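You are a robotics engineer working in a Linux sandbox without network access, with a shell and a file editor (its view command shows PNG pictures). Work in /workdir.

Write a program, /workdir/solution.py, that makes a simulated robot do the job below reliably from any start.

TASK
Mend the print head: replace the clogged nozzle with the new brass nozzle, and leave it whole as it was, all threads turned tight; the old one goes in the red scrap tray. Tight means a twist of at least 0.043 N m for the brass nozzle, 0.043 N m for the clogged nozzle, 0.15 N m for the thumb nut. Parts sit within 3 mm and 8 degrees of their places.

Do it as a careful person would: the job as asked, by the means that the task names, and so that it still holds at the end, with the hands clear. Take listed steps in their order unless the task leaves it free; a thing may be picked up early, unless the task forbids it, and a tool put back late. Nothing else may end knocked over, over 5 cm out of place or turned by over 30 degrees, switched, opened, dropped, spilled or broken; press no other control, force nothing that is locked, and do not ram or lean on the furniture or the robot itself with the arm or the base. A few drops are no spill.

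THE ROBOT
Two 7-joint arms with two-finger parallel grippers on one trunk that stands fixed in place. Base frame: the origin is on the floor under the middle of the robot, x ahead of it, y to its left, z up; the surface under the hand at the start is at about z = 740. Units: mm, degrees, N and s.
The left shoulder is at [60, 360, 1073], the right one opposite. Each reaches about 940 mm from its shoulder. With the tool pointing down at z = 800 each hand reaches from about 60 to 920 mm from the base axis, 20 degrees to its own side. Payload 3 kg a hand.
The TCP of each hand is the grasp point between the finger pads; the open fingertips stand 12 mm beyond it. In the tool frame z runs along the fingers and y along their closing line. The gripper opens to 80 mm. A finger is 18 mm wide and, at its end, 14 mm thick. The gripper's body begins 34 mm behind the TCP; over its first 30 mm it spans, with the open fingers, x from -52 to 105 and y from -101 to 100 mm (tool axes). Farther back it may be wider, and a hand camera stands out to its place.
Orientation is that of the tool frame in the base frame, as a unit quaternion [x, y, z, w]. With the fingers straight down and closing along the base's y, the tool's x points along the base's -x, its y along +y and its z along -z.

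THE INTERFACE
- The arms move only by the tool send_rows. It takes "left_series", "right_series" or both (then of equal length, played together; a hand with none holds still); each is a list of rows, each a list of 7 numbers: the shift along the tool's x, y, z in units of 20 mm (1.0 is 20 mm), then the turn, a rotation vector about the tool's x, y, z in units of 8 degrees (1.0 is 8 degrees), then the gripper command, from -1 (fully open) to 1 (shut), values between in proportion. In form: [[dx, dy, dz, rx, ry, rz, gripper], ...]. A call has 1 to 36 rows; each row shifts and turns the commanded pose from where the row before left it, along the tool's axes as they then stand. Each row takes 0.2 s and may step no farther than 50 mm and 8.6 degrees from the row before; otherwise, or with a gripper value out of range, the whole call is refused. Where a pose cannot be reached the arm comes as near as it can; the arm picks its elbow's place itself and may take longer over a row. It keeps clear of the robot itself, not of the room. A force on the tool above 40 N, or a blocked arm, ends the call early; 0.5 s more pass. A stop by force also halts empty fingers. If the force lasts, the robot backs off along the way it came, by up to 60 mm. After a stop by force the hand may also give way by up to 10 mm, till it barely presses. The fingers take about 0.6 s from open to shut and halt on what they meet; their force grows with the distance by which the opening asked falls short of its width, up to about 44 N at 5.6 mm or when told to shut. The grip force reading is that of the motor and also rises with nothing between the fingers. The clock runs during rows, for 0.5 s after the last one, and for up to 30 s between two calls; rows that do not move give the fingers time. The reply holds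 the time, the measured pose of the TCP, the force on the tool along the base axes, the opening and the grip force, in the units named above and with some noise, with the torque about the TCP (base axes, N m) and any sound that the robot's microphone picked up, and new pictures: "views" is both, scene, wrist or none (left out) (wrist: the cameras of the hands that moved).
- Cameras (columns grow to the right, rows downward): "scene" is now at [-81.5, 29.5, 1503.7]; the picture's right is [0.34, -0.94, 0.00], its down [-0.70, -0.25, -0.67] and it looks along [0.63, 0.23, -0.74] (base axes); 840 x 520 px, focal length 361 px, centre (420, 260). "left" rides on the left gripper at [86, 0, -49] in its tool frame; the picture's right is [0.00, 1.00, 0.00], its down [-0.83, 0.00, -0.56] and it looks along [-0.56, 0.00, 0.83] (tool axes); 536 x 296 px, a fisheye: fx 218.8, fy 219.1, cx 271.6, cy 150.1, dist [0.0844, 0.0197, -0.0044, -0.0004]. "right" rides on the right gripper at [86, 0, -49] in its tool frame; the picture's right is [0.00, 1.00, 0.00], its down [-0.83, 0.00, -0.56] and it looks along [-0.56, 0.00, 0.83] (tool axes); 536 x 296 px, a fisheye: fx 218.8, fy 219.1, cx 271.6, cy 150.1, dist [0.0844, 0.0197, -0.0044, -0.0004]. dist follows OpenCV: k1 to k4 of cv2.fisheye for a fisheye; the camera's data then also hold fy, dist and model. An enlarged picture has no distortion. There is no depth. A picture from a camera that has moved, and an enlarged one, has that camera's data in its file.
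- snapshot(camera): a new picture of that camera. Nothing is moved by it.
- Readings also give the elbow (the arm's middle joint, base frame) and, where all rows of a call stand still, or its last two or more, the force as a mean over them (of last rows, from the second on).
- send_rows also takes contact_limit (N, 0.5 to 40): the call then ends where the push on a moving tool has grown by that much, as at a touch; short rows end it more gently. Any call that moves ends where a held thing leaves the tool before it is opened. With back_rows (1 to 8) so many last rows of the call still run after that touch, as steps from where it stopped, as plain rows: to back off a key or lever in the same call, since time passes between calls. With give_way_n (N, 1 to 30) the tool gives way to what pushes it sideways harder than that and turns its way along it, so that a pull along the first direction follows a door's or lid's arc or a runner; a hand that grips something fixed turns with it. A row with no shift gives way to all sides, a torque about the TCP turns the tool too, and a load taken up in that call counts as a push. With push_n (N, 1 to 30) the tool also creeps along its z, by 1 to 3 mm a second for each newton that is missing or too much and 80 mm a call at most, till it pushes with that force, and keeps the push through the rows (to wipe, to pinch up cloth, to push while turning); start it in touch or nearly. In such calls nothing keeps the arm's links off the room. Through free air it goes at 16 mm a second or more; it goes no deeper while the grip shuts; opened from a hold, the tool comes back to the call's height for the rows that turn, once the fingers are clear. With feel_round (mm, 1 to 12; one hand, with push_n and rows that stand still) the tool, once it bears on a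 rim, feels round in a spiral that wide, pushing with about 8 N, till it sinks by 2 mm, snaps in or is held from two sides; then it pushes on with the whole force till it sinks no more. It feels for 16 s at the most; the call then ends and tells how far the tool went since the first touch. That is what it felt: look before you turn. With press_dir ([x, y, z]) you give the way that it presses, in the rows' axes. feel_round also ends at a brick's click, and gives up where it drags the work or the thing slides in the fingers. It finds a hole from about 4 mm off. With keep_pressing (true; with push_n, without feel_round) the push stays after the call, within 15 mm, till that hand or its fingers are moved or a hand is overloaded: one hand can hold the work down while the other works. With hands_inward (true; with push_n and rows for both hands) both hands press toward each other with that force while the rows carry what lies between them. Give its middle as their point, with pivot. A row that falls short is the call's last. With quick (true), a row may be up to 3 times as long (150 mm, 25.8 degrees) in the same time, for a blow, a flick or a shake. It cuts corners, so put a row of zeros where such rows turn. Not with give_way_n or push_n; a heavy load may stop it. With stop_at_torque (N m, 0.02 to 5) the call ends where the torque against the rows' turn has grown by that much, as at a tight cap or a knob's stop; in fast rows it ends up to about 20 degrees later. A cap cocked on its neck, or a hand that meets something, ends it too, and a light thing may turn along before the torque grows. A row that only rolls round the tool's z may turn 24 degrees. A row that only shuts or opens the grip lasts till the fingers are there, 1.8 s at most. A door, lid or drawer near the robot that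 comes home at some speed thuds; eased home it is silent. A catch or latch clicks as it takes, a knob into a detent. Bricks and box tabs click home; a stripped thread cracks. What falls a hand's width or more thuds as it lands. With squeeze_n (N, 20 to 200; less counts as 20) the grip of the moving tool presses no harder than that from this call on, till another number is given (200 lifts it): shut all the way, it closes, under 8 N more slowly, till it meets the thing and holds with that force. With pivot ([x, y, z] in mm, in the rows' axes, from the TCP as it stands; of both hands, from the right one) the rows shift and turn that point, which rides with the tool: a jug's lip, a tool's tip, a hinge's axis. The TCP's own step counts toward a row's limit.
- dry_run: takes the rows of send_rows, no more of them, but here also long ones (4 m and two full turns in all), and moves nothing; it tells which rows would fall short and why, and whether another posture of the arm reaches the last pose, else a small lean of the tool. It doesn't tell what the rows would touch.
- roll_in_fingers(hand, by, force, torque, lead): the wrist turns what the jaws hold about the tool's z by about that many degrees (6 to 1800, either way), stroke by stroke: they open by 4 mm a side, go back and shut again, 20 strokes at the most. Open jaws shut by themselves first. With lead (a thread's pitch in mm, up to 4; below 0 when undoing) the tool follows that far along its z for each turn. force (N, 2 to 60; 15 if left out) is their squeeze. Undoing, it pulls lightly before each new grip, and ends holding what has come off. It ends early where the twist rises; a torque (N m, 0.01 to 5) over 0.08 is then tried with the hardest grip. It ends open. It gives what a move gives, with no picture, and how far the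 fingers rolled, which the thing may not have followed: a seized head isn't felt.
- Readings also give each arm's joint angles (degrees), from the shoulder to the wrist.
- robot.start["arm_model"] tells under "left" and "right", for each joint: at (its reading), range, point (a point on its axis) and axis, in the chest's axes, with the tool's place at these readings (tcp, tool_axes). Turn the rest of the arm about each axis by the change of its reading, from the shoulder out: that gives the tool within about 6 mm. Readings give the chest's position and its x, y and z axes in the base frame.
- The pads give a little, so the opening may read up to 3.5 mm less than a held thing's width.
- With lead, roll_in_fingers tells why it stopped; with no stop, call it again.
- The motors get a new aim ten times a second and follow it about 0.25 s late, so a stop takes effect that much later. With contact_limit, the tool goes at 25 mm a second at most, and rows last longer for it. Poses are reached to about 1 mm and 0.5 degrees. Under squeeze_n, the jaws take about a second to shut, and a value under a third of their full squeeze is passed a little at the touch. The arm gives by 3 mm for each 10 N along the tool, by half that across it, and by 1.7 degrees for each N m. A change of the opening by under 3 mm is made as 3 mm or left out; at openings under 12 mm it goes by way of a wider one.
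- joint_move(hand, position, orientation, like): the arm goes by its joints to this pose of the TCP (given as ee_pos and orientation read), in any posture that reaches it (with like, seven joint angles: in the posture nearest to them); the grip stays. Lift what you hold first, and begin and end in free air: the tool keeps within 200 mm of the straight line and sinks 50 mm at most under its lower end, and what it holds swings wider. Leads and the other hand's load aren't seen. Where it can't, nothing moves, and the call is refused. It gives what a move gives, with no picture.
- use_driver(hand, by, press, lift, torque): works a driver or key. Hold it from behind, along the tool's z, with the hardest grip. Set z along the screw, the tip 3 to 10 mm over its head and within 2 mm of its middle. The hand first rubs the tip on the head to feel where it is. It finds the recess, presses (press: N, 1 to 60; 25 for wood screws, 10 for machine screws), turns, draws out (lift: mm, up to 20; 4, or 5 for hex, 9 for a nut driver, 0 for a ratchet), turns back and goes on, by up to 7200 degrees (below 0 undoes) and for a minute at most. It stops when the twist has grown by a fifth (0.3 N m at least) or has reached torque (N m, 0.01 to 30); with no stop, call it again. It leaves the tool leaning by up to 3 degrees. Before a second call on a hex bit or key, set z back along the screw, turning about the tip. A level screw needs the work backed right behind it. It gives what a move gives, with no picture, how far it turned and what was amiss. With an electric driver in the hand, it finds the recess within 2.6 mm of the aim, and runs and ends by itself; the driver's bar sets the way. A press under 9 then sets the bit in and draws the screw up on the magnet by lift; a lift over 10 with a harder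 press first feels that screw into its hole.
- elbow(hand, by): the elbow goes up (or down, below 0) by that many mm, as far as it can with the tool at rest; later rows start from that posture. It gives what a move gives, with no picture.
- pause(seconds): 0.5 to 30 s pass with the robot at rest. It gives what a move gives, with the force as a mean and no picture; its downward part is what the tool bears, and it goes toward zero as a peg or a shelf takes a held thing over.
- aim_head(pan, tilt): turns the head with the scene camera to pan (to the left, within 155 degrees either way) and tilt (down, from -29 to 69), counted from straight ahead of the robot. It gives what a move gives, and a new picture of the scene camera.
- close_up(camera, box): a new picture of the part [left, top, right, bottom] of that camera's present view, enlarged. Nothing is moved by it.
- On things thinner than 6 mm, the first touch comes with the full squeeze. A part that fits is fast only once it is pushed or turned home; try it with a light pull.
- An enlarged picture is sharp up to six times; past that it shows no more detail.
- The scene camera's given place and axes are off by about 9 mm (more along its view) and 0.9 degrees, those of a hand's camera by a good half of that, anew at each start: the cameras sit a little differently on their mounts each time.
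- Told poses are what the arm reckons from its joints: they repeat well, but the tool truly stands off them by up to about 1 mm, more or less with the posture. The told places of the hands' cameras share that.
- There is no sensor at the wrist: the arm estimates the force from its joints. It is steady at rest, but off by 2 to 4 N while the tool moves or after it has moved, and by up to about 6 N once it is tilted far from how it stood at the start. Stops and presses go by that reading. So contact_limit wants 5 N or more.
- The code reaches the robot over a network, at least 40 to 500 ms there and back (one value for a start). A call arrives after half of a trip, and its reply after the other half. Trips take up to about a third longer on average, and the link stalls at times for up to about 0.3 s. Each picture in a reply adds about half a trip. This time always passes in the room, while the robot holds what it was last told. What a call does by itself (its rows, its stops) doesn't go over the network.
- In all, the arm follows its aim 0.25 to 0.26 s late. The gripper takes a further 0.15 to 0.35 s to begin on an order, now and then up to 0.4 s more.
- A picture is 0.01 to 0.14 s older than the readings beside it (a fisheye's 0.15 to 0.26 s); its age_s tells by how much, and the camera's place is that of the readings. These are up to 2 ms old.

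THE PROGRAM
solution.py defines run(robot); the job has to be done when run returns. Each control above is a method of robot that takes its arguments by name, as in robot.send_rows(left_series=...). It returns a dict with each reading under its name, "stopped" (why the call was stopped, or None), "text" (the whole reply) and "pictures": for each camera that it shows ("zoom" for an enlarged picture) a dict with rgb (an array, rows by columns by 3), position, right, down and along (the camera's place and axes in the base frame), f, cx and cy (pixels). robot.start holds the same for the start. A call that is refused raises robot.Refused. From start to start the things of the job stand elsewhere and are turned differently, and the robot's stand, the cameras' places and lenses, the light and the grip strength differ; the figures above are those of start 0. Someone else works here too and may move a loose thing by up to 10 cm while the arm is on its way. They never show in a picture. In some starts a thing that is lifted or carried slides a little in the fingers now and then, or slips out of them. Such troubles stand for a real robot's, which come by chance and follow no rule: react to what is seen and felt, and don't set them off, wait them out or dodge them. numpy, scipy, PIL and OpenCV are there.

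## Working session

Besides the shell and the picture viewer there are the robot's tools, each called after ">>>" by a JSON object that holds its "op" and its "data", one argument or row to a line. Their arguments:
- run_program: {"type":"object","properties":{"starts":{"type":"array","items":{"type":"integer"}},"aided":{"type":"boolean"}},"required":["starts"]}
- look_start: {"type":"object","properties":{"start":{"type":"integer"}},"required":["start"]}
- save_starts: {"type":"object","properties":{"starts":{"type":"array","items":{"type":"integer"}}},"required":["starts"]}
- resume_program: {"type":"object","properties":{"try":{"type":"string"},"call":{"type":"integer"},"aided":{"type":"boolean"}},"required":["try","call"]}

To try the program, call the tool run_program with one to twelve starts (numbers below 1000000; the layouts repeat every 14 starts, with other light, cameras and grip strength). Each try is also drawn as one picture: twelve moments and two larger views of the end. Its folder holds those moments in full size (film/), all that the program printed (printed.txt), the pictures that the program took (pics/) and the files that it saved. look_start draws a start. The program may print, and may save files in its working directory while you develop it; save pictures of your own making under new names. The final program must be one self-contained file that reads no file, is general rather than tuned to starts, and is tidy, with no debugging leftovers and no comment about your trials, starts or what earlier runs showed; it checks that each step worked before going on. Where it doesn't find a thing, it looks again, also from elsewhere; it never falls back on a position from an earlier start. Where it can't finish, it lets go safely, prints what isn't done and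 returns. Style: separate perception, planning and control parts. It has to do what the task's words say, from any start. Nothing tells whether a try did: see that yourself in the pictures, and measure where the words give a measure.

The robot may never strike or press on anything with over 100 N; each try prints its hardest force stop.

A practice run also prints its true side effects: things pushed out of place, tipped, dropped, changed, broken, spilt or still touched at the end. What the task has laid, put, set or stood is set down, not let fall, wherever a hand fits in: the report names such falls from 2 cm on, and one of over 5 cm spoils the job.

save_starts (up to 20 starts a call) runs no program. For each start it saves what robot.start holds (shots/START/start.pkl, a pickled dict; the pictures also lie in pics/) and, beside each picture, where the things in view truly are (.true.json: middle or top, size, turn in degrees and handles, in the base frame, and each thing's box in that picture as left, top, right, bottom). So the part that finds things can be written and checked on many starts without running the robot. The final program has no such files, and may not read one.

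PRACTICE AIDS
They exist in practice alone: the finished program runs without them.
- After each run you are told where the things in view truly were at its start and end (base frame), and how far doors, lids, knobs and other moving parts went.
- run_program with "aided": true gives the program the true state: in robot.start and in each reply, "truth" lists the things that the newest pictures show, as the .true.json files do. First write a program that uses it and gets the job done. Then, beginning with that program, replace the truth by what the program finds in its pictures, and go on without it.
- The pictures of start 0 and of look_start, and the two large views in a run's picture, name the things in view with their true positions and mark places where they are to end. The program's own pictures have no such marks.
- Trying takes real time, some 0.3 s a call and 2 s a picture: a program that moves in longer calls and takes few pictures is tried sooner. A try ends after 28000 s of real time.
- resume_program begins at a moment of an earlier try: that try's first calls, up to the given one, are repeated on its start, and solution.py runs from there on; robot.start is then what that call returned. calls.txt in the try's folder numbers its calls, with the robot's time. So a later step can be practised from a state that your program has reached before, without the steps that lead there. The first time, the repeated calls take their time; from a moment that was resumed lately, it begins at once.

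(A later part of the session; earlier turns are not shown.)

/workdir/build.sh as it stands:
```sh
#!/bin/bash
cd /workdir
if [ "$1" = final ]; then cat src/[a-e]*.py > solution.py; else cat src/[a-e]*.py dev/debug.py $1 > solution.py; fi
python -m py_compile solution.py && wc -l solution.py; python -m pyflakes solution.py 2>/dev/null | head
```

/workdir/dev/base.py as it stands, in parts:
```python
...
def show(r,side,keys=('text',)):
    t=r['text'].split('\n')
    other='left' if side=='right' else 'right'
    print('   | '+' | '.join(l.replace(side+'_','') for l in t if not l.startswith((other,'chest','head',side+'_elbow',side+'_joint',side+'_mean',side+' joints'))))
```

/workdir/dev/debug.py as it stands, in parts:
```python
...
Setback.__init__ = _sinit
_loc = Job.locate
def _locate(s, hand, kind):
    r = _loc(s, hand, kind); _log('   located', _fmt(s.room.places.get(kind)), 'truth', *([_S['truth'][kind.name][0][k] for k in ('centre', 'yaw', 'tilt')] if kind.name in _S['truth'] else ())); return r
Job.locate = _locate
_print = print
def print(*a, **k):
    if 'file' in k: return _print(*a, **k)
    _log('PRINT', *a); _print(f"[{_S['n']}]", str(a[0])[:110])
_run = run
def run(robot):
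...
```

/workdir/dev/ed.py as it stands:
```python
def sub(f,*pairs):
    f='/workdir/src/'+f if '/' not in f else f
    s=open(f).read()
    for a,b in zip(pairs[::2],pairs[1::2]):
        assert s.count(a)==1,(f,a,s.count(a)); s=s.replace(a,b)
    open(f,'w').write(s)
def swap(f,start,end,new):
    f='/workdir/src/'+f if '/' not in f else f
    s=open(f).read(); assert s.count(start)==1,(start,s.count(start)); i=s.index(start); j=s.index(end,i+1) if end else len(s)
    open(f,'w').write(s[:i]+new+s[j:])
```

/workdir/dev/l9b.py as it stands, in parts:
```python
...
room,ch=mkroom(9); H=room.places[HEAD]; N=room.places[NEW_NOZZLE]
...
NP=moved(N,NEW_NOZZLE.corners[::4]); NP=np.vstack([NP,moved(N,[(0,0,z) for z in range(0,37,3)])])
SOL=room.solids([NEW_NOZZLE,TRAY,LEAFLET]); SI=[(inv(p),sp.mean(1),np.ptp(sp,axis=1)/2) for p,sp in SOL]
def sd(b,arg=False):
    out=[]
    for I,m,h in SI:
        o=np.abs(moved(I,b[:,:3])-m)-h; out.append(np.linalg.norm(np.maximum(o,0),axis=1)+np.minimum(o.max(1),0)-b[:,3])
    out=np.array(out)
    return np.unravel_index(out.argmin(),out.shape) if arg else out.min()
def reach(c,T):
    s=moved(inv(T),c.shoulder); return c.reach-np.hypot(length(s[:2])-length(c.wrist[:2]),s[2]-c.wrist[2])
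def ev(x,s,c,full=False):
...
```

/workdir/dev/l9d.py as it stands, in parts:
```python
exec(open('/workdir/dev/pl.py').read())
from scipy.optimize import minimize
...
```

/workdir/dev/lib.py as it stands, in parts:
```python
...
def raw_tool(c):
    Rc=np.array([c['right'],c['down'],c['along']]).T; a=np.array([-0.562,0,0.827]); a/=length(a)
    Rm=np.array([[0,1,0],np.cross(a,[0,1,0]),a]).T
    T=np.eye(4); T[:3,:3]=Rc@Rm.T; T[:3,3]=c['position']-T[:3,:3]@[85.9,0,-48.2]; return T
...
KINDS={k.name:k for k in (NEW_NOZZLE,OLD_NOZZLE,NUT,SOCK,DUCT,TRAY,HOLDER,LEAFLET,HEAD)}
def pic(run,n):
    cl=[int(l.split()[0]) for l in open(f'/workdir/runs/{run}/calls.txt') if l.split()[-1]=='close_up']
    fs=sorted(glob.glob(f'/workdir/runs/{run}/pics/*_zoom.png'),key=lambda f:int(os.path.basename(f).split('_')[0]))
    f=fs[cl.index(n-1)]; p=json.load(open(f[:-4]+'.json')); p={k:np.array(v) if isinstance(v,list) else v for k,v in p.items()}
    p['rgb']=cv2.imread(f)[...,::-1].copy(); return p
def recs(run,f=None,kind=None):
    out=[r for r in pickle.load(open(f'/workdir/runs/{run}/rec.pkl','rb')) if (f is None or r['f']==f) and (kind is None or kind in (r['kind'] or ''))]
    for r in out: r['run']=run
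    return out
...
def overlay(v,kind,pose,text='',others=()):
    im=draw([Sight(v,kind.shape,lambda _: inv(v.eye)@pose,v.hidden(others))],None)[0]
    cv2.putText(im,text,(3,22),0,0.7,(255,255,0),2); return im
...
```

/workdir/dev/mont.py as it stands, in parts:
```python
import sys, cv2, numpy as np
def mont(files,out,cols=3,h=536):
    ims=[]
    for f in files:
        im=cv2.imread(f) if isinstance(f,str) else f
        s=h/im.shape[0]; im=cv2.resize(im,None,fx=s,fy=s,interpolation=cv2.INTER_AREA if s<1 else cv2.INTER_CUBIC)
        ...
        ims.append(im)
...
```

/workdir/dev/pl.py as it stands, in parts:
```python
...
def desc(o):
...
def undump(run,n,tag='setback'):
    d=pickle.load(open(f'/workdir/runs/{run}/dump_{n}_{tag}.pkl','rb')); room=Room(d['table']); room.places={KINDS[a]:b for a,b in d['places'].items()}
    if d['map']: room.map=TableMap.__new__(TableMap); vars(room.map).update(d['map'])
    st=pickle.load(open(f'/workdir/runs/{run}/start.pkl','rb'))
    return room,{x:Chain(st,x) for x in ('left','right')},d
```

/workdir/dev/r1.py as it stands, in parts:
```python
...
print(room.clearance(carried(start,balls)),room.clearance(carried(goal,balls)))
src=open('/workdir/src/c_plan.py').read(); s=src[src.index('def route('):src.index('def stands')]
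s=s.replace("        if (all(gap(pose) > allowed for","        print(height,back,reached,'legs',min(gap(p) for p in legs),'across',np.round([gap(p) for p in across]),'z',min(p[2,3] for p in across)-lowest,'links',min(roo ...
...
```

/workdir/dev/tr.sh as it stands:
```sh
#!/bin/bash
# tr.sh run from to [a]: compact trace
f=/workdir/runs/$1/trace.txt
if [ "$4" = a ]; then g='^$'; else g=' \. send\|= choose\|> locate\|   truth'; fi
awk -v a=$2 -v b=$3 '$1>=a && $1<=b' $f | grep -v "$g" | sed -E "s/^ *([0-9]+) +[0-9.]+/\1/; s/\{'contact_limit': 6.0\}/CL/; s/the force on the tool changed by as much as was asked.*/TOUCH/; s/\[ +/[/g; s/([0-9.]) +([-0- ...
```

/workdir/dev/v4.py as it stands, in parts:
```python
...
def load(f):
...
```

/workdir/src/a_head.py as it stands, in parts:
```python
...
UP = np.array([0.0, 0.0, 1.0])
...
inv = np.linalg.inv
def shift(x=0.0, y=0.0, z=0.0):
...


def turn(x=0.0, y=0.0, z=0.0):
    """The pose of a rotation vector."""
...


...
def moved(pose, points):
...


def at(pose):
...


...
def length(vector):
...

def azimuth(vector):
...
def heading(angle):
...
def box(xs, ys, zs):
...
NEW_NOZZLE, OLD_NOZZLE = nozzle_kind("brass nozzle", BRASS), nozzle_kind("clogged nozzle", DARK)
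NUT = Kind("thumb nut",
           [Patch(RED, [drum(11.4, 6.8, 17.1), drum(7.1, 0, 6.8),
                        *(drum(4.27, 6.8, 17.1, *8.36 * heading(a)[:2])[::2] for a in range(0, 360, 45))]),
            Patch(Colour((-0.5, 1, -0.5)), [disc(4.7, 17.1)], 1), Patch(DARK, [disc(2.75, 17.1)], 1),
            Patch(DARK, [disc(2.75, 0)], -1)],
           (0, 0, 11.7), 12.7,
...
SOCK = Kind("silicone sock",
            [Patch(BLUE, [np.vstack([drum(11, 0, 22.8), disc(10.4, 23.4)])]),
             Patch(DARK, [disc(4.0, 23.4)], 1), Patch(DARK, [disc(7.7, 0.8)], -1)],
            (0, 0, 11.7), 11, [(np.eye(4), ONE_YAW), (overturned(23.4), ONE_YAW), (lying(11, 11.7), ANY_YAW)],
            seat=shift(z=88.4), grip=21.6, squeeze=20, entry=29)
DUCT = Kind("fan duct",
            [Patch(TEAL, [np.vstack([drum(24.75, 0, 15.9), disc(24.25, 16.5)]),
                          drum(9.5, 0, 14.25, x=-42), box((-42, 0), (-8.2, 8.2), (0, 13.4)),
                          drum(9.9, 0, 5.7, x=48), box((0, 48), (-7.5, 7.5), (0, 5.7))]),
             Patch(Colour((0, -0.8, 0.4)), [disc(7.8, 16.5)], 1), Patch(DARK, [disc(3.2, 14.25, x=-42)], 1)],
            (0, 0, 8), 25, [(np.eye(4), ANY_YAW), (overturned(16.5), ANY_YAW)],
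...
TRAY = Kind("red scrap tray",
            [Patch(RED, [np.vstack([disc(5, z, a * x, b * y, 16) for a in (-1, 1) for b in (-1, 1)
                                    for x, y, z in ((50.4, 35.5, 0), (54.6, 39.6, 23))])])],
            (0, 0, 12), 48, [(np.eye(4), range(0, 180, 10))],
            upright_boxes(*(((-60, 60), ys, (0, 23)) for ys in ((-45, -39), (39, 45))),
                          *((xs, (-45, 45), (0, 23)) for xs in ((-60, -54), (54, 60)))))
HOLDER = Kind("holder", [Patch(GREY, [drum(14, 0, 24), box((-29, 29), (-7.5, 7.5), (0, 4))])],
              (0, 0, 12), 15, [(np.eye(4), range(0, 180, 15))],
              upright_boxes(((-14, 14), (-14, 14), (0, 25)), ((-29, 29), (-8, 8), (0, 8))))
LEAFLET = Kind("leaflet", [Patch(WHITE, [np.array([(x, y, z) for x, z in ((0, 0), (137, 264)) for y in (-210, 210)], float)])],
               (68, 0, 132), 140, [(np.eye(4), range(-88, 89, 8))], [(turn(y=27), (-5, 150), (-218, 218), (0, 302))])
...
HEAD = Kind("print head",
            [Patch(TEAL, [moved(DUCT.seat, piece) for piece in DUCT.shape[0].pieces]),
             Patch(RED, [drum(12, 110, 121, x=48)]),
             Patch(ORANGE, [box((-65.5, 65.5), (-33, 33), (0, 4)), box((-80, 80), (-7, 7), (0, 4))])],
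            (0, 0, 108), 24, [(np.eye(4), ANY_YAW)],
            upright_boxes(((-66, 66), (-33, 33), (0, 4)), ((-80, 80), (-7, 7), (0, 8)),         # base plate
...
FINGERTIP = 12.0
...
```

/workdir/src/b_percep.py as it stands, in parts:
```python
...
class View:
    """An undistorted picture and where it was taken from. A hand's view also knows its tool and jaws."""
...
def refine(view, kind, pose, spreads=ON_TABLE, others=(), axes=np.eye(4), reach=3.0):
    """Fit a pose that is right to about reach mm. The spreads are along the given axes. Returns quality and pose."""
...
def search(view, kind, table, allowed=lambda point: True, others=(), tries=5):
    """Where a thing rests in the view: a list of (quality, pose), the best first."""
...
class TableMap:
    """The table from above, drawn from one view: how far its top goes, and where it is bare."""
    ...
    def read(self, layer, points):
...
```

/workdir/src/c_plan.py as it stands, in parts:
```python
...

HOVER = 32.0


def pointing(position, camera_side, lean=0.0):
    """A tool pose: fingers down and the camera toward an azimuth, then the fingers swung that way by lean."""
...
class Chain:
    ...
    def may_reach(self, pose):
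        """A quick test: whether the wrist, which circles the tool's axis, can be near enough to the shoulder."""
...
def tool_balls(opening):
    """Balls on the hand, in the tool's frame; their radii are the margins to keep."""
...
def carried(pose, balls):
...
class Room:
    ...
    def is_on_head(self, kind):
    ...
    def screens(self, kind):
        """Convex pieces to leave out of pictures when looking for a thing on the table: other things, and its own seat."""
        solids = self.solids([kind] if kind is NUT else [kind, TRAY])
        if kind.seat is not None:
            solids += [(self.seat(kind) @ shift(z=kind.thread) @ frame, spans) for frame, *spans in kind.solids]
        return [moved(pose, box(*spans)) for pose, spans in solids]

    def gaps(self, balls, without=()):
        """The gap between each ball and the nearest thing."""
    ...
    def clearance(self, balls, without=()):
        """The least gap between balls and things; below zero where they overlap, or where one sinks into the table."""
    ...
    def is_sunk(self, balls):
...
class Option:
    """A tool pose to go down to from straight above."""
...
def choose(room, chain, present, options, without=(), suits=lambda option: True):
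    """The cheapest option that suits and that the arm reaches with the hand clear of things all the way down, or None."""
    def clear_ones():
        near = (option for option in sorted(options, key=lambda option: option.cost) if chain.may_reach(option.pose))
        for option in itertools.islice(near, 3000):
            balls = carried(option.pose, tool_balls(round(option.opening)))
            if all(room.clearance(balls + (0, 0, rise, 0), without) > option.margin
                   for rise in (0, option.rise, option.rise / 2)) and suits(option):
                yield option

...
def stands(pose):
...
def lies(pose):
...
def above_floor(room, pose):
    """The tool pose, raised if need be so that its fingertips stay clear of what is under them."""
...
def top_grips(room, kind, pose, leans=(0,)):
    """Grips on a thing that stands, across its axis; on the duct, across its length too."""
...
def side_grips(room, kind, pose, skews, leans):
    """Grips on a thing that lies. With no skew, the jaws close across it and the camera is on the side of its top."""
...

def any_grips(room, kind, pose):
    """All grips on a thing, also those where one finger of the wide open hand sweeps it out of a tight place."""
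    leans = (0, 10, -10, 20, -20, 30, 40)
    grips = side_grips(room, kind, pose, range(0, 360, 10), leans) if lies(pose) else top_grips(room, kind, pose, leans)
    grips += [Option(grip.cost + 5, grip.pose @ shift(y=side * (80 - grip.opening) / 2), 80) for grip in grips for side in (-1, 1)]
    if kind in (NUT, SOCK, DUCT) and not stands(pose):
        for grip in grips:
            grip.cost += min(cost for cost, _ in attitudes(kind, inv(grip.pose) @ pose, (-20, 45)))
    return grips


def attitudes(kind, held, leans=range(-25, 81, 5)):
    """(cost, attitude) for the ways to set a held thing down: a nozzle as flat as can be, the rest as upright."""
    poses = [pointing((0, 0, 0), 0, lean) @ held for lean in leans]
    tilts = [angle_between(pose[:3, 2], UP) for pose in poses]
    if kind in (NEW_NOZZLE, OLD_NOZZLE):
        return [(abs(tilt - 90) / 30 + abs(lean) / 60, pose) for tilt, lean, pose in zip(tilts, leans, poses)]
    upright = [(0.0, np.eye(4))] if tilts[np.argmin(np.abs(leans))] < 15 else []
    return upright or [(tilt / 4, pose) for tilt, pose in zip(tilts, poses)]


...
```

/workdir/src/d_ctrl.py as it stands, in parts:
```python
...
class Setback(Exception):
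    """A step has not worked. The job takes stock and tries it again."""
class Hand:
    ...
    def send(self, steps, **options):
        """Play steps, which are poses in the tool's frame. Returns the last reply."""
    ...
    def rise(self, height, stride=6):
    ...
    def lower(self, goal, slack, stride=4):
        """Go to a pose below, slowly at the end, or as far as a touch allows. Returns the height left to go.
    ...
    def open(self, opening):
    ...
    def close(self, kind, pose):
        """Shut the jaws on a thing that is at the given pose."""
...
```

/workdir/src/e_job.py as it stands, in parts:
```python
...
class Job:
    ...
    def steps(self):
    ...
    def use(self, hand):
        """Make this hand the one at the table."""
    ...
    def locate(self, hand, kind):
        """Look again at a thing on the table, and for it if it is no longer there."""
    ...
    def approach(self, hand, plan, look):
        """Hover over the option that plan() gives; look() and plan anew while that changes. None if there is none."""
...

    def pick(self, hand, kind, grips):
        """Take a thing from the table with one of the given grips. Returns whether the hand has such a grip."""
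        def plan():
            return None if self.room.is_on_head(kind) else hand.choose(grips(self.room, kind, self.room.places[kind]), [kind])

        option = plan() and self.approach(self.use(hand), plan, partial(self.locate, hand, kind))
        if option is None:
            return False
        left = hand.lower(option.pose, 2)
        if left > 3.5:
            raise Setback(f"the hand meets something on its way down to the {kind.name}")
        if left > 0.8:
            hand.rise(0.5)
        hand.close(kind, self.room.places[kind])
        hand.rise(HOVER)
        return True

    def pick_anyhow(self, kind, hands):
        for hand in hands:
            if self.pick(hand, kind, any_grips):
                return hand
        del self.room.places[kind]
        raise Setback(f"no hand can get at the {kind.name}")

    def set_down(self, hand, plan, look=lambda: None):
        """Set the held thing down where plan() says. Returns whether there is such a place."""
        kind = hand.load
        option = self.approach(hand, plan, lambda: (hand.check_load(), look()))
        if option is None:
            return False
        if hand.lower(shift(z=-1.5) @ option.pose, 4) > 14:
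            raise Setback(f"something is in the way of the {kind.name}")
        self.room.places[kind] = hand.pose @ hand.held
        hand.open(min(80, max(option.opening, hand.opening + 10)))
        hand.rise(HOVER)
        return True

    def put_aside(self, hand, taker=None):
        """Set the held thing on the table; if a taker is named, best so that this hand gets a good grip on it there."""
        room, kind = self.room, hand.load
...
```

```bash
cd /workdir && python - <<'EOF'
s=open('dev/l9b.py').read().split('def ev(')[0]
s+='''
res=[]
for nm,c in ch.items():
 for side in range(0,360,5):
  for lean in range(-25,51,3):
   for f in (1,-1):
    for ox in (-9,-6,-3,0,3,6,9):
     T=pointing((0,0,0),side,lean); T=shift(z=741.6-moved(T,box((-9,9),(0,),(12,)))[:,2].min())@T
     d=f*T[:3,1]; h=heading(side); P=moved(N,NEW_NOZZLE.middle)
     tip=moved(T,(0,f*55,6)); T=shift(*(P+ox*h-tip)[:2],0)@T
     n=moved(inv(T),NP); ins=np.abs(n[:,0])<12
     back=55-(f*n[ins,1]).min()+3
     T0=shift(*-d*back)@T
     if reach(c,T0)<-3: continue
     g0=sd(carried(T0,tool_balls(80)))
     if g0<-3: continue
     for L in (13,17,21,25,30):
      T1=shift(*d*L)@T0; g=min(g0,sd(carried(T1,tool_balls(80)))); rr=min(reach(c,T0),reach(c,T1))
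      if g>-3 and rr>-3: res.append((L,round(min(g,rr),1),round(g,1),round(rr,1),nm[0],side,lean,f,ox,moved(inv(H),at(T0))[:2].round().tolist(),(inv(H)[:3,:3]@d)[:2].round(2).tolist()))
for L in (13,17,21,25,30):
  for r in sorted([r for r in res if r[0]==L and r[-1][0]<0.3],key=lambda r:-r[1])[:4]: print(r)
'''
open('dev/l9e.py','w').write(s)
EOF
time python dev/l9e.py | sed 's/np.float64//g'
```

```text
(13, (-0.2), (-0.1), (-0.2), 'l', 345, 2, 1, 6, [32.0, -78.0], [-0.97, 0.26])
(13, (-0.6), (-0.6), (6.7), 'l', 345, 5, 1, 9, [31.0, -80.0], [-0.97, 0.26])
(13, (-0.9), (-0.9), (2.8), 'l', 345, 2, 1, 3, [33.0, -75.0], [-0.97, 0.26])
(13, (-1.9), (-1.9), (9.7), 'l', 345, 5, 1, 6, [32.0, -77.0], [-0.97, 0.26])
(17, (-1.1), (-1.1), (1.8), 'l', 340, 5, 1, 9, [29.0, -86.0], [-0.94, 0.34])
(17, (-2.7), (-2.7), (-2.1), 'l', 340, 2, 1, 3, [31.0, -81.0], [-0.94, 0.34])
(21, (-1.5), (-1.5), (1.7), 'l', 340, 5, 1, 9, [29.0, -86.0], [-0.94, 0.34])
(25, (-2.9), (-2.9), (1.6), 'l', 340, 5, 1, 9, [29.0, -86.0], [-0.94, 0.34])
real	0m39.589s
user	0m39.681s
sys	0m0.066s
```

```bash
cd /workdir && cat > /tmp/e4.py <<'EOF'
exec(open('/workdir/dev/ed.py').read())
sub('c_plan.py','''def attitudes(kind, held''','''def sweeps(room, chain, kind, pose):
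    """Strokes of the wide open hand in which the back of one finger pushes a thing out of a tight place."""
    def is_free(tool):
        return chain.may_reach(tool) and room.clearance(carried(tool, tool_balls(80)), [kind]) > -2

    def on_tip(point, side, lean):
        return above_floor(room, pointing(point * (1, 1, 0), side, lean) @ shift(z=-FINGERTIP))

    middle, corners, options = moved(pose, kind.middle), moved(pose, kind.corners), []
    for side, lean, finger, offset in itertools.product(range(0, 360, 5), (0, 3, 6, 15, 30), (-1, 1), (-8, -4, 0, 4, 8)):
        push = finger * heading(side - 90)
        in_line = np.abs((corners - middle) @ heading(side) - offset) < 12
        point = middle + offset * heading(side) + push * (np.min((corners[in_line] - middle) @ push) - 58)
        if not is_free(on_tip(point, side, lean)):
            continue
        for veer, sway in itertools.product(range(-45, 46, 15), (0, 5, 10)):
            stroke = 33 * heading(azimuth(push) + veer)
            path = [on_tip(point + share * stroke, side, lean + share * sway) for share in (0, 0.5, 1)]
            if all(map(is_free, path[1:])):
                freedom = room.gaps(np.r_[middle + stroke + 45 * UP, 0][None], [kind])[0]
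                options.append(Option(abs(veer) / 30 + abs(offset) / 8 - freedom / 5, path[0], 80, target=path[-1], margin=-2))
    return options


def attitudes(kind, held''','leans = (0, 10, -10, 20, -20, 30, 40)','leans = (0, 10, -10, 20, -20, 30, 40, 50)')
EOF
python /tmp/e4.py; cat > dev/l9f.py <<'EOF'
exec(open('/workdir/dev/pl.py').read())
for n in (224,230,242):
  room,ch,d=undump('024_start9',n); H=room.places[HEAD]; N=room.places.get(NEW_NOZZLE)
  if N is None: N=recs('024_start9','search','brass'); N=[r for r in N if r['n']<=n+1 and r['res'] and r['res'][0][0]>.4][-1]['res'][0][1]
  print(moved(inv(H)@N,NEW_NOZZLE.middle),azimuth(N[:3,2]))
  for nm,c in ch.items():
    t=time.time(); O=sweeps(room,c,NEW_NOZZLE,N); print(nm,len(O),round(time.time()-t,1))
    for o in sorted(O,key=lambda o:o.cost)[:4]: print('  ',desc(replace(o,joints=np.zeros(0))),desc(replace(o,pose=o.target,joints=np.zeros(0))),(inv(H)[:3,:3]@(at(o.target)-at(o.pose)))[:2])
    print(' ->',desc(choose(room,c,d['hands'][nm]['joints'],O,[NEW_NOZZLE])))
for dx,dy,dyaw in [(-14,-15,0),(-20,-22,0),(-27,-29,0),(-25,0,0),(-27,-13,0),(-27,-13,30),(-27,-13,-30),(-30,-5,0)]:
  D=H[:3,:3]@[dx,dy,0]; m=moved(N,(0,0,24.5)); G=shift(*m+D)@turn(z=dyaw)@shift(*-m)@N
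  print(dx,dy,dyaw,desc(choose(room,ch['right'],d['hands']['right']['joints'],any_grips(room,NEW_NOZZLE,G),[NEW_NOZZLE])))
EOF
time python dev/l9f.py
```

```text
[ 22.45 -30.68   6.5 ] 69.60165184995358
left 0 4.1
 -> NONE
right 0 2.4
 -> NONE
[-32.63 -55.23   6.5 ] 43.696155461960146
left 7 3.4
   c-8.2 [806,83,754] side -15 lean 3 w80 q[] c-8.2 [821,55,755] side -15 lean 13 w80 q[] [-28.07 -14.44]
   c-7.7 [812,81,754] side -20 lean 3 w80 q[] c-7.7 [824,52,755] side -20 lean 13 w80 q[] [-29.23 -11.94]
   c-7.7 [810,82,754] side -15 lean 3 w80 q[] c-7.7 [825,54,755] side -15 lean 13 w80 q[] [-28.07 -14.44]
   c-7.7 [810,82,755] side -15 lean 6 w80 q[] c-7.7 [825,54,755] side -15 lean 11 w80 q[] [-28.34 -15.44]
 -> c-5.8 [810,82,755] side -15 lean 6 w80 q[19,67,3,56,-4,51,-173]
right 1 3.0
   c-8.4 [793,-48,754] side 0 lean 3 w80 q[] c-8.4 [814,-25,755] side 0 lean 13 w80 q[] [ 23.29 -21.31]
 -> c-6.1 [793,-48,754] side 0 lean 3 w80 q[23,69,1,51,-2,57,-156]
[-32.8  -55.41   6.5 ] 43.62252232846734
left 5 3.6
   c-8.2 [806,83,754] side -15 lean 3 w80 q[] c-8.2 [821,55,755] side -15 lean 13 w80 q[] [-28.07 -14.44]
   c-7.7 [810,82,754] side -15 lean 3 w80 q[] c-7.7 [825,54,755] side -15 lean 13 w80 q[] [-28.07 -14.44]
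   c-7.7 [810,82,755] side -15 lean 6 w80 q[] c-7.7 [825,54,755] side -15 lean 11 w80 q[] [-28.34 -15.44]
   c-7.7 [810,82,755] side -15 lean 6 w80 q[] c-7.7 [824,54,756] side -15 lean 16 w80 q[] [-28.08 -14.46]
 -> c-5.8 [810,82,755] side -15 lean 6 w80 q[19,67,3,56,-4,51,-173]
right 1 3.1
   c-8.5 [793,-49,754] side 0 lean 3 w80 q[] c-8.5 [814,-25,755] side 0 lean 13 w80 q[] [ 23.29 -21.31]
 -> c-6.1 [793,-49,754] side 0 lean 3 w80 q[23,69,1,51,-2,57,-156]
-14 -15 0 NONE
-20 -22 0 NONE
-27 -29 0 NONE
-25 0 0 NONE
-27 -13 0 NONE
-27 -13 30 c8.4 [799,-12,757] side 94 lean 40 w35 q[16,73,6,49,42,56,80]
-27 -13 -30 NONE
-30 -5 0 NONE
real	0m27.686s
user	0m27.796s
sys	0m0.044s
```

```bash
cd /workdir && cat > dev/l9g.py <<'EOF'
exec(open('/workdir/dev/l9b.py').read().split('def ev(')[0])
c=ch['right']; q0=np.array([3,-54,3,159,3,75,4.]); print([k.name for k in room.places], len(SOL))
for dx,dy,dyaw in [(-20,-22,0),(-27,-29,0),(-27,-13,0),(-27,-13,-30),(-30,-5,0)]:
  D=H[:3,:3]@[dx,dy,0]; m=moved(N,(0,0,24.5)); G=shift(*m+D)@turn(z=dyaw)@shift(*-m)@N; out=[]
  for o in side_grips(room,NEW_NOZZLE,G,range(0,360,5),range(-25,56,5)):
    r=reach(c,o.pose)
    if r<-4: continue
    B=tool_balls(round(o.opening)); b=carried(o.pose,B)
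    if room.is_sunk(b): continue
    gs=[sd(b+(0,0,z,0)) for z in (0,16,32)]; k=int(np.argmin(gs)); a=sd(b+(0,0,16*k,0),True)
    out.append((round(min(min(gs),r),1),np.round(gs,1).tolist(),round(r),int(a[0]),B[a[1],:3].round().tolist(),desc(replace(o,joints=np.zeros(0)))))
  print(dx,dy,dyaw)
  for x in sorted(out,key=lambda x:-x[0])[:3]: print('  ',*x)
EOF
python dev/l9g.py
```

```text
['print head', 'leaflet', 'red scrap tray', 'holder', 'brass nozzle'] 15
-20 -22 0
   -1.8 [-1.5, -1.5, 1.6] -2 8 [22.0, -75.0, -34.0] c8.2 [806,-6,756] side 92 lean 45 w45 q[]
   -1.8 [-1.5, -1.5, 1.6] -2 8 [22.0, -75.0, -34.0] c9.2 [806,-6,756] side 92 lean 45 w38 q[]
   -2.0 [2.2, 2.2, 3.5] -2 8 [22.0, -75.0, -34.0] c8.5 [806,-7,756] side 92 lean 50 w45 q[]
-27 -29 0
   1.9 [1.9, 1.9, 3.3] 4 8 [22.0, -92.0, -34.0] c8.0 [813,-14,756] side 87 lean 50 w43 q[]
   1.9 [1.9, 1.9, 3.3] 4 8 [22.0, -92.0, -34.0] c9.0 [813,-14,756] side 87 lean 50 w36 q[]
   -1.6 [-1.6, -1.6, 1.5] 4 8 [22.0, -92.0, -34.0] c7.7 [813,-13,756] side 87 lean 45 w43 q[]
-27 -13 0
   0.2 [0.2, 2.7, 4.0] 19 0 [-9.0, -32.0, 12.0] c9.0 [797,-14,756] side 87 lean 50 w36 q[]
   -0.8 [-0.8, 1.5, 4.1] 8 0 [-9.0, -33.0, 12.0] c8.8 [797,-13,757] side 92 lean 40 w38 q[]
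   -0.9 [-0.9, 5.2, 6.7] 9 0 [-9.0, -33.0, 12.0] c9.2 [797,-13,756] side 92 lean 45 w38 q[]
-27 -13 -30
   -0.5 [-0.5, 1.2, 1.2] 4 0 [-3.0, -31.0, 12.0] c7.3 [792,-15,757] side 97 lean 40 w44 q[]
   -1.0 [-1.0, 1.2, 1.2] 4 0 [-3.0, -31.0, 12.0] c7.0 [792,-15,757] side 97 lean 35 w44 q[]
   -1.1 [-1.1, 1.2, 1.2] 4 0 [-9.0, -31.0, 12.0] c7.7 [792,-15,756] side 97 lean 45 w44 q[]
-30 -5 0
   -0.2 [-0.2, 0.9, 0.9] 6 0 [-3.0, -29.0, 12.0] c9.7 [789,-16,756] side 97 lean 45 w40 q[]
   -0.5 [-0.5, 0.9, 0.9] 7 0 [-3.0, -29.0, 12.0] c9.3 [789,-16,757] side 97 lean 40 w40 q[]
   -1.0 [-1.0, 0.9, 0.9] 7 0 [-3.0, -29.0, 12.0] c9.0 [789,-16,757] side 97 lean 35 w40 q[]
```

```bash
cd /workdir && cat > /tmp/e5.py <<'EOF'
exec(open('/workdir/dev/ed.py').read())
swap('c_plan.py','def any_grips(','def sweeps(','''def any_grips(room, kind, pose):
    """All grips on a thing, also those with the thing next to one finger of the wide open hand, and the very tight ones."""
    leans = (0, 10, -10, 20, -20, 30, 40, 45, 50)
    grips = side_grips(room, kind, pose, range(0, 360, 5), leans) if lies(pose) else top_grips(room, kind, pose, leans)
    if kind in (NUT, SOCK, DUCT) and not stands(pose):
        for grip in grips:
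            grip.cost += min(cost for cost, _ in attitudes(kind, inv(grip.pose) @ pose, (-20, 45)))
    wide = [Option(grip.cost + 5, grip.pose @ shift(y=side * (80 - grip.opening) / 2), 80) for grip in grips for side in (-1, 1)]
    return grips + wide + [replace(grip, cost=grip.cost + 10, margin=-TIGHT) for grip in grips]


''')
sub('c_plan.py','HOVER = 32.0\n','HOVER = 32.0\nTIGHT = 2.0     # how much of its margin the hand may give up where nothing else will do\n',
 'tool_balls(80)), [kind]) > -2','tool_balls(80)), [kind]) > -TIGHT','margin=-2))','margin=-TIGHT))','islice(near, 3000)','islice(near, 6000)')
swap('e_job.py','    def pick_anyhow(','    def set_down(','''    def pick_anyhow(self, kind, hands):
        """Take a thing from the table with any grip of any of the hands. Returns the hand that has it."""
        for _ in range(3):
            for hand in hands:
                if self.pick(hand, kind, any_grips):
                    return hand
            if not any(self.sweep(hand, kind) for hand in hands):
                break
        del self.room.places[kind]
        raise Setback(f"no hand can get at the {kind.name}")

    def sweep(self, hand, kind):
        """Push a thing out of a tight place. Returns whether the hand has such a stroke."""
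        option = self.descend(hand, kind, lambda pose: sweeps(self.room, hand.chain, kind, pose))
        if option:
            hand.send(hand.steps([option.target], 2), contact_limit=2 * hand.TOUCH)
            hand.rise(HOVER)
            self.room.places[kind] = shift(*0.8 * (at(option.target) - at(option.pose))) @ self.room.places[kind]
            self.locate(hand, kind)
        return option is not None

''')
swap('e_job.py','    def pick(self','    def pick_anyhow(','''    def descend(self, hand, kind, options):
        """Bring the open hand down to a thing on the table, by one of options(its pose). Returns that option, if any."""
        def plan():
            return None if self.room.is_on_head(kind) else hand.choose(options(self.room.places[kind]), [kind])

        option = plan() and self.approach(self.use(hand), plan, partial(self.locate, hand, kind))
        if option:
            left = hand.lower(option.pose, 2)
            if left > 3.5:
                raise Setback(f"the hand meets something on its way down to the {kind.name}")
            if left > 0.8:
                hand.rise(0.5)
        return option

    def pick(self, hand, kind, grips):
        """Take a thing from the table with one of the given grips. Returns whether the hand has such a grip."""
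        option = self.descend(hand, kind, partial(grips, self.room, kind))
        if option:
            hand.close(kind, self.room.places[kind])
            hand.rise(HOVER)
        return option is not None

''')
EOF
python /tmp/e5.py; python dev/l9f.py | tail -8
cat > dev/mkres.py <<'EOF'
"""mkres.py run dumpfile 'code' -> dev/res.py: resume harness"""
import sys,pickle,base64,zlib,numpy as np
run,dump,code=sys.argv[1:4]; s=int(run.split('start')[1])
d=pickle.load(open(f'/workdir/runs/{run}/{dump}','rb')); st=pickle.load(open(f'/workdir/runs/{run}/start.pkl','rb'))
import json
st['pictures']={}
for side in ('left','right'):
    p=json.load(open(f'/workdir/runs/{run}/pics/000_{side}.json')); p={k:np.array(v) if isinstance(v,list) else v for k,v in p.items()}; p['rgb']=np.zeros((296,536,3),'uint8'); st['pictures'][side]=p
blob=base64.b64encode(zlib.compress(pickle.dumps((d,st)))).decode()
open('/workdir/dev/res.py','w').write(f'''
def _run(robot):
    import base64, zlib
    d, st = pickle.loads(zlib.decompress(base64.b64decode("{blob}")))
    now, robot.start = robot.start, st
    job = Job(robot); room = job.room; K = {{k.name: k for k in (NEW_NOZZLE, OLD_NOZZLE, NUT, SOCK, DUCT, TRAY, HOLDER, LEAFLET, HEAD)}}
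    room.table = d['table']; room.places = {{K[a]: b for a, b in d['places'].items()}}; room.map = TableMap.__new__(TableMap); vars(room.map).update(d['map'])
    for h in job.hands:
        x = d['hands'][h.side]; h.read(now); h.mount = x['mount']; h.load = K.get(x['load']); h.held = x['held']; h.order = 0 if h.load else h.opening
    job.hands.sort(key=lambda h: list(d['hands']).index(h.side)); job.busy = min(job.hands, key=lambda h: length(at(h.pose) - at(room.places[HEAD])))
    {code}
''')
EOF
python dev/mkres.py 024_start9 dump_224_setback.pkl 'job.find(NEW_NOZZLE); job.insist(partial(job.put_on, NEW_NOZZLE))' && ./build.sh dev/res.py; tail -3 runs/024_start9/calls.txt; cat runs/024_start9/pics/000_left.json | head -c 600
```

```text
-14 -15 0 NONE
-20 -22 0 NONE
-27 -29 0 NONE
-25 0 0 NONE
-27 -13 0 c11.0 [798,-13,757] side 89 lean 45 w38 q[15,70,7,56,50,50,76]
-27 -13 30 c7.0 [798,-13,757] side 89 lean 45 w33 q[15,70,7,56,50,50,76]
-27 -13 -30 NONE
-30 -5 0 c20.2 [791,-16,757] side 94 lean 40 w47 q[16,69,6,55,43,54,78]
1789 solution.py
259 619.1 s send_rows
260 619.9 s send_rows
261 621.0 s send_rows
{"position": [491.1, 303.2, 1122.4], "right": [-0.0006, 1.0, 0.0004], "down": [0.827, 0.0003, 0.5622], "along": [0.5622, 0.0007, -0.827], "f": 218.8, "cx": 271.6, "cy": 150.1, "fy": 219.1, "dist": [0.0844, 0.0197, -0.0044, -0.0004], "model": "fisheye", "age_s": 0.179}
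```

>>> {"op": "resume_program", "data": {
  "try": "024_start9",
  "call": 224,
  "aided": true
}}

```text
start 9: the program ran to its end; ended at 857 s after 82 calls; force stops 0; side effects: none; picture: runs/025_start9/film.png
truly, at the start (base frame, mm): fan duct middle [730.0, 53.0, 846.0], turned -90.0 degrees; brass nozzle middle [780.0, 12.0, 746.0], turned -47.0 degrees; thumb nut middle [730.0, 98.0, 852.0], turned -90.0 degrees; red scrap tray top [695.0, 276.0, 744.0], turned -83.0 degrees; red scrap tray middle [695.0, 276.0, 751.0], turned -83.0 degrees
truly, at the end (base frame, mm): fan duct middle [648.0, 172.0, 748.0], turned -60.0 degrees; brass nozzle middle [780.0, 12.0, 746.0], turned -47.0 degrees; silicone sock middle [630.0, 29.0, 752.0], turned -60.0 degrees; thumb nut middle [631.0, 110.0, 748.0], turned 44.0 degrees; clogged nozzle middle [694.0, 284.0, 751.0], turned 120.0 degrees; red scrap tray top [695.0, 276.0, 744.0], turned -83.0 degrees; leaflet middle [1041.0, 64.0, 873.0], turned -93.0 degrees; red scrap tray middle [695.0, 276.0, 751.0], turned -83.0 degrees
[13] Setback: no hand can get at the brass nozzle
[30] Setback: no hand can get at the brass nozzle
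[42] Setback: no hand can get at the brass nozzle
[57] Setback: no hand can get at the brass nozzle
[70] Setback: no hand can get at the brass nozzle
[82] Setback: no hand can get at the brass nozzle
calls 82 time 856.6 cpu 127
```

```bash
cd /workdir && W=200 dev/tr.sh 025_start9 0 32 a | grep -v "   truth" | head -70
```

```text
0 > find brass
0  = choose left -> <c0.2 [669.8 49.6 1025.1] s-180 l0 w80 q[25,26,2,89,-1,65,28]>
1  . send l 15  [668.4 51.1 1025.2] s180 l-0 w 80.0 F [1.5 0.4 0.3] [25 26 2 90 -1 64 27]
2  . send l 1  [670. 49.2 1025.9] s-180 l0 w 80.0 F [1.1 0.6 1.4]
3  . send l 1  [669.7 49.1 1025.1] s-180 l0 w 80.0 F [-0.1 -0.2 1.2]
4  . send l 2  [669.6 49.1 1025.2] s-180 l0 w 80.0 F [0.1 -0.1 1.3]
5  = on_seat pic6 brass [729.8 49.7 820.1]z[0 0 100]y90 -> (21.65 0.01)
5  > scan left brass [729.8 49.7 795.1] 1.50
7   = search pic8 brass 740.08 <lambda> .. 2 -> ((1.00 [767.4 0.2 746.6]z[72 69 0]y46) (1.00 [767.5 0.1 746.6]z[72 69 0]y46) (0.03 [788.6 44.1 746.6]z[-9 -100 0]y-91))
7  = scan  -> True
7 > put_on brass
7  > pick left brass mounting_grips
7   > descend left brass .
7    = choose left (brass) -> None
7  = pick  -> False
7  > pick_anyhow brass (left right)
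7   > pick left brass any_grips
7    > descend left brass .
7     = choose left (brass) -> None 3.6s
7   = pick  -> False
7   > pick right brass any_grips
7    > descend right brass .
7     = choose right (brass) -> None 2.8s
7   = pick  -> False
7   > sweep left brass
7    > descend left brass <lambda>
7     = choose left (brass) -> <c-5.8 [809.5 82. 754.6] s-15 l6 w80 q[19,67,3,56,-4,51,-173]>
7     = choose left (brass) -> <c-5.8 [809.5 82. 754.6] s-15 l6 w80 q[19,67,3,56,-4,51,-173]>
8     . send l 36  [795.6 73.5 926.] s8 l5 w 80.0 F [-0.3 -1.4 0.] [6 54 26 62 -24 63 -140]
9     . send l 11  [810.2 81.2 786.5] s-15 l6 w 80.0 F [0.5 0.1 0.7]
10     . send l 1  [810.2 81.4 786.5] s-15 l6 w 80.0 F [1. 0. 0.5]
11     . send l 1  [809.1 82.1 786.7] s-15 l6 w 80.0 F [-0.1 -0.6 1.2]
12     . send l 2  [809. 82.1 786.5] s-15 l6 w 80.0 F [0.1 -0.4 1.3]
12     > locate left brass
13        located [764.1 0.7 746.6]z[78 63 0]y158 truth [780.0, 12.0, 746.0] -47.0 90
13     = choose left () (brass) -> None
13   = sweep  -> False
13   > sweep right brass
13    > descend right brass <lambda>
13     = choose right () (brass) -> None
13   = sweep  -> False
13  ! pick_anyhow Setback('no hand can get at the brass nozzle')
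13 ! put_on Setback('no hand can get at the brass nozzle')
13 PRINT Setback: no hand can get at the brass nozzle
13 > back_off
14  . send l 6  [808.7 82. 821.3] s-15 l6 w 80.0 F [-0.9 -1.2 -0.3]
14 > put_on brass
14  > find brass
14   = choose left -> <c1.0 [669.8 49.6 1025.1] s-180 l0 w80 q[25,26,2,89,-1,65,28]>
15   . send l 36  [696.9 44. 999.1] s139 l-0 w 80.0 F [1. 0.9 0.7] [21 33 7  83 -6 64 -11]
16   . send l 8  [669.2 49.8 1024.] s-180 l-0 w 80.0 F [0.8 -0.6 0.3]
17   . send l 1  [669.3 49.7 1025.6] s180 l-0 w 80.0 F [1.1 -0.3 -0.4]
18   . send l 1  [669.7 49.6 1026.] s-180 l0 w 80.0 F [1.5 1.5 0.6]
19   . send l 2  [670. 49.2 1024.8] s-180 l0 w 80.0 F [1.1 1.1 0.1]
20   = on_seat pic21 brass [729.8 49.7 820.1]z[0 0 100]y90 -> (21.99 0.01)
20   > scan left brass [729.8 49.7 795.1] 1.50
22    = search pic23 brass 740.08 <lambda> .. 2 -> ((1.00 [767.6 0.2 746.6]z[72 69 0]y45) (1.00 [767.7 0. 746.6]z[72 70 0]y44) (0.04 [787.5 44. 746.6]z[-4 -100 0]y-94))
22   = scan  -> True
22  > pick left brass mounting_grips
22   > descend left brass .
22    = choose left (brass) -> None
22  = pick  -> False
22  > pick_anyhow brass (left right)
22   > pick left brass any_grips
22    > descend left brass .
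22     = choose left (brass) -> None 3.6s
22   = pick  -> False
22   > pick right brass any_grips
22    > descend right brass .
22     = choose right (brass) -> None 2.8s
```

```bash
cd /workdir && cat > dev/v14.py <<'EOF'
exec(open('/workdir/dev/lib.py').read())
run='025_start9'; print(open(f'runs/{run}/calls.txt').readlines()[222:240]); print(sorted(os.listdir(f'runs/{run}/pics'))[-30:])
EOF
python dev/v14.py; cat dev/show.py; grep -n located runs/025_start9/trace.txt
```

```text
['223 573.8 s send_rows\n', '224 574.0 s close_up\n', '225 577.9 s send_rows\n', '226 578.8 s send_rows\n', '227 579.6 s send_rows\n', '228 580.7 s send_rows\n', '229 580.9 s close_up\n', '230 581.2 s close_up\n', '231 581.5 s close_up\n', '232 603.3 s send_rows\n', '233 606.2 s send_rows\n', '234 607.1 s send_rows\n', '235 608.0 s send_rows\n', '236 609.1 s send_rows\n', '237 609.2 s close_up\n', '238 617.4 s send_rows\n', '239 625.6 s send_rows\n', '240 627.9 s send_rows\n']
['295_zoom.json', '295_zoom.png', '296_zoom.json', '296_zoom.png', '302_zoom.json', '302_zoom.png', '307_zoom.json', '307_zoom.png', '308_zoom.json', '308_zoom.png', '309_zoom.json', '309_zoom.png', '318_zoom.json', '318_zoom.png', '325_zoom.json', '325_zoom.png', '326_zoom.json', '326_zoom.png', '327_zoom.json', '327_zoom.png', '332_zoom.json', '332_zoom.png', '337_zoom.json', '337_zoom.png', '338_zoom.json', '338_zoom.png', '339_zoom.json', '339_zoom.png', '345_zoom.json', '345_zoom.png']
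exec(open('/workdir/dev/lib.py').read())
# show.py run:n ... [R=mm]
def crop(im,v,p,r):
    c=v.project(p).astype(int); im=cv2.copyMakeBorder(im,r+400,r+400,r+400,r+400,0); return im[c[1]+400:c[1]+400+2*r,c[0]+400:c[0]+400+2*r].copy()
ims=[]; R=30
for a in sys.argv[1:]:
    if a.startswith('R='): R=float(a[2:]); continue
    run,ns=a.split(':')
    for n in ns.split(','):
        r=[r for r in recs(run) if r['n']==int(n)][0]; v=view_of(r); k=KINDS[r['kind']]
        if r['f']=='search': q,pose=r['res'][0]
        elif r['f']=='in_hand': q,pose=float(r['res'][1]),jaws(v,k)@r['res'][0]
        else: q,pose=r['res'][1],r['arg'][0]@shift(z=r['res'][0])
        p=moved(pose,k.middle); rr=int(R*v.focal/length(p-at(v.eye))); im=cv2.resize(crop(overlay(v,k,pose),v,p,rr),(310,310),interpolation=cv2.INTER_CUBIC)
        cv2.putText(im,f"{run[9:]}/{n} {r['f'][:4]} {q:.2f}",(3,22),0,0.7,(255,255,0),2); ims.append(im)
mont(ims,'/workdir/pics/m.png',5,310)
37:  13  609.1        located [764.1   0.7 746.6]z[78 63  0]y158 truth [780.0, 12.0, 746.0] -47.0 90
88:  30  660.6        located [764.2   0.9 746.6]z[78 63  0]y-180 truth [780.0, 12.0, 746.0] -47.0 90
134:  42  707.1        located [764.4   1.  746.6]z[78 63  0]y79 truth [780.0, 12.0, 746.0] -47.0 90
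183:  57  757.4        located [764.6   0.9 746.6]z[78 63  0]y-149 truth [780.0, 12.0, 746.0] -47.0 90
230:  70  807.1        located [763.9   0.8 746.6]z[78 63  0]y86 truth [780.0, 12.0, 746.0] -47.0 90
278:  82  856.6        located [764.3   0.7 746.6]z[77 63  0]y167 truth [780.0, 12.0, 746.0] -47.0 90
```

```bash
cd /workdir && python - <<'EOF'
s=open('dev/lib.py').read()
s=s.replace("f=fs[cl.index(n-1)];","f=fs[cl.index(n-1+OFF.get(run,0))];").replace("def pic(run,n):","OFF=json.load(open('/workdir/dev/off.json'))\ndef pic(run,n):")
open('dev/lib.py','w').write(s); open('dev/off.json','w').write('{"025_start9":224}')
s=open('dev/debug.py').read()
s=s.replace("_loc = Job.locate\ndef _locate(s, hand, kind):\n    r = _loc(s, hand, kind);","""_loc = Job.locate
_la = Hand.look_at
def _look_at(s, *a):
    _S['view'] = _la(s, *a); return _S['view']
Hand.look_at = _look_at
def _locate(s, hand, kind):
    prior = s.room.places.get(kind); r = _loc(s, hand, kind); v = _S['view']
    if kind in s.room.places: _REC.append(dict(f='locate', n=v.n, tool=v.tool, opening=v.opening, mount=v.m, kind=kind.name, arg=[prior], res=s.room.places[kind], truth=_S['truth'].get(kind.name, [None])[0]))
    pass;""")
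open('dev/debug.py','w').write(s)
s=open('dev/show.py').read()
s=s.replace("        elif r['f']=='in_hand'","        elif r['f']=='locate': q,pose=refine(v,k,r['res'])[0],r['res']\n        elif r['f']=='in_hand'")
open('dev/show.py','w').write(s)
EOF
python - <<'EOF'
exec(open('/workdir/dev/lib.py').read())
room=None
r=recs('025_start9','search','brass')[0]; P=r['res'][0][1]
T=pointing((809,82.1,786.5),-15,6); p=pic('025_start9',14); 
# recover the tool pose from the picture's camera
T=raw_tool(p) if 0 else None
d=pickle.load(open('runs/025_start9/dump_13_setback.pkl','rb')); h=d['hands']['left']; v=View(p,h['pose'],80,h['mount'])
q,Q=refine(v,NEW_NOZZLE,P,reach=4); print(q,at(Q)); hits=search(v,NEW_NOZZLE,740.08); print([(round(q,2),at(p)) for q,p in hits[:4]])
mont([overlay(v,NEW_NOZZLE,P),overlay(v,NEW_NOZZLE,Q),overlay(v,NEW_NOZZLE,hits[0][1])],'pics/m.png',3,500)
EOF
```

```text
Traceback (most recent call last):
  File "<stdin>", line 4, in <module>
  File "<string>", line 77, in pic
IndexError: list index out of range
```

View /workdir/pics/m.png

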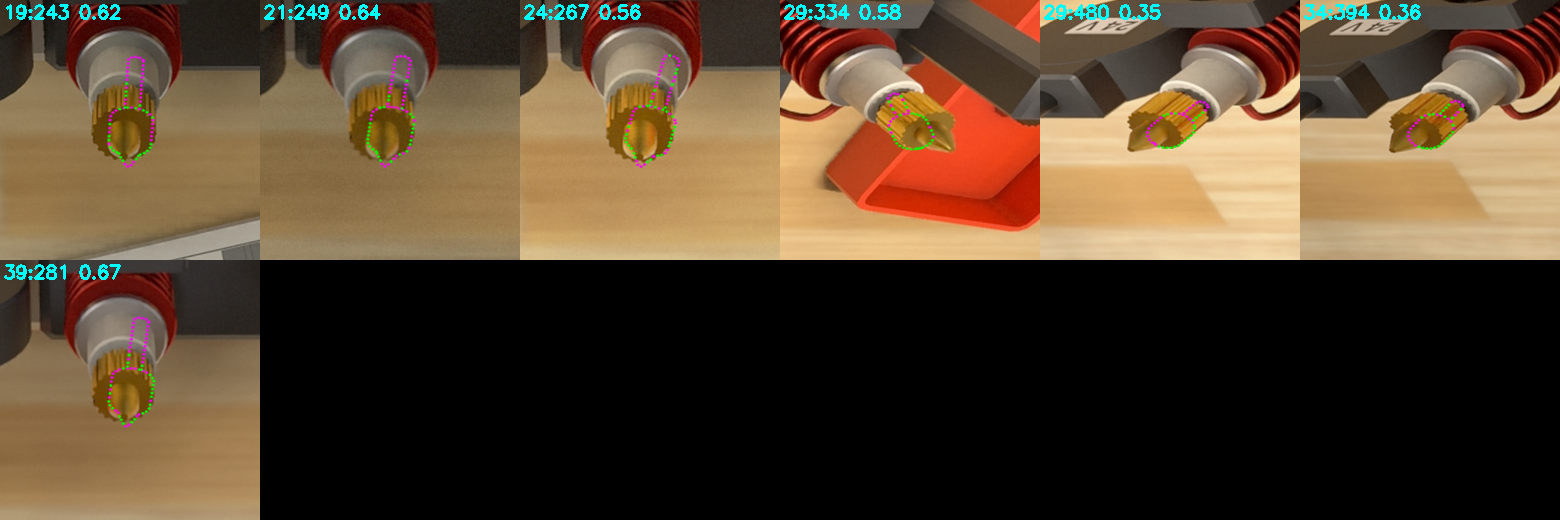

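```bash
cd /workdir && sed -i 's/    fs=sorted(glob.glob(f.\/workdir\/runs\/{run}\/pics\/\*_zoom.png.)/    cl=[c for c in cl if c>OFF.get(run,0)]; fs=sorted(glob.glob(f"\/workdir\/runs\/{run}\/pics\/*_zoom.png")/' dev/lib.py && python - <<'EOF'
exec(open('/workdir/dev/lib.py').read())
r=recs('025_start9','search','brass')[0]; P=r['res'][0][1]
p=pic('025_start9',14)
d=pickle.load(open('runs/025_start9/dump_13_setback.pkl','rb')); h=d['hands']['left']; v=View(p,h['pose'],80,h['mount'])
q,Q=refine(v,NEW_NOZZLE,P,reach=4); print(q,at(Q)); hits=search(v,NEW_NOZZLE,740.08); print([(round(q,2),at(p)) for q,p in hits[:4]])
mont([overlay(v,NEW_NOZZLE,P),overlay(v,NEW_NOZZLE,Q),overlay(v,NEW_NOZZLE,hits[0][1])],'pics/m.png',3,500)
EOF
```

```text
0.0 [767.41   0.17 746.58]
[(np.float64(0.29), array([929.01,  92.57, 746.58])), (np.float64(0.23), array([938.57,  70.86, 746.5 ])), (np.float64(0.22), array([927.2 ,  95.05, 746.57])), (np.float64(0.18), array([933.09,  76.18, 746.58]))]
```

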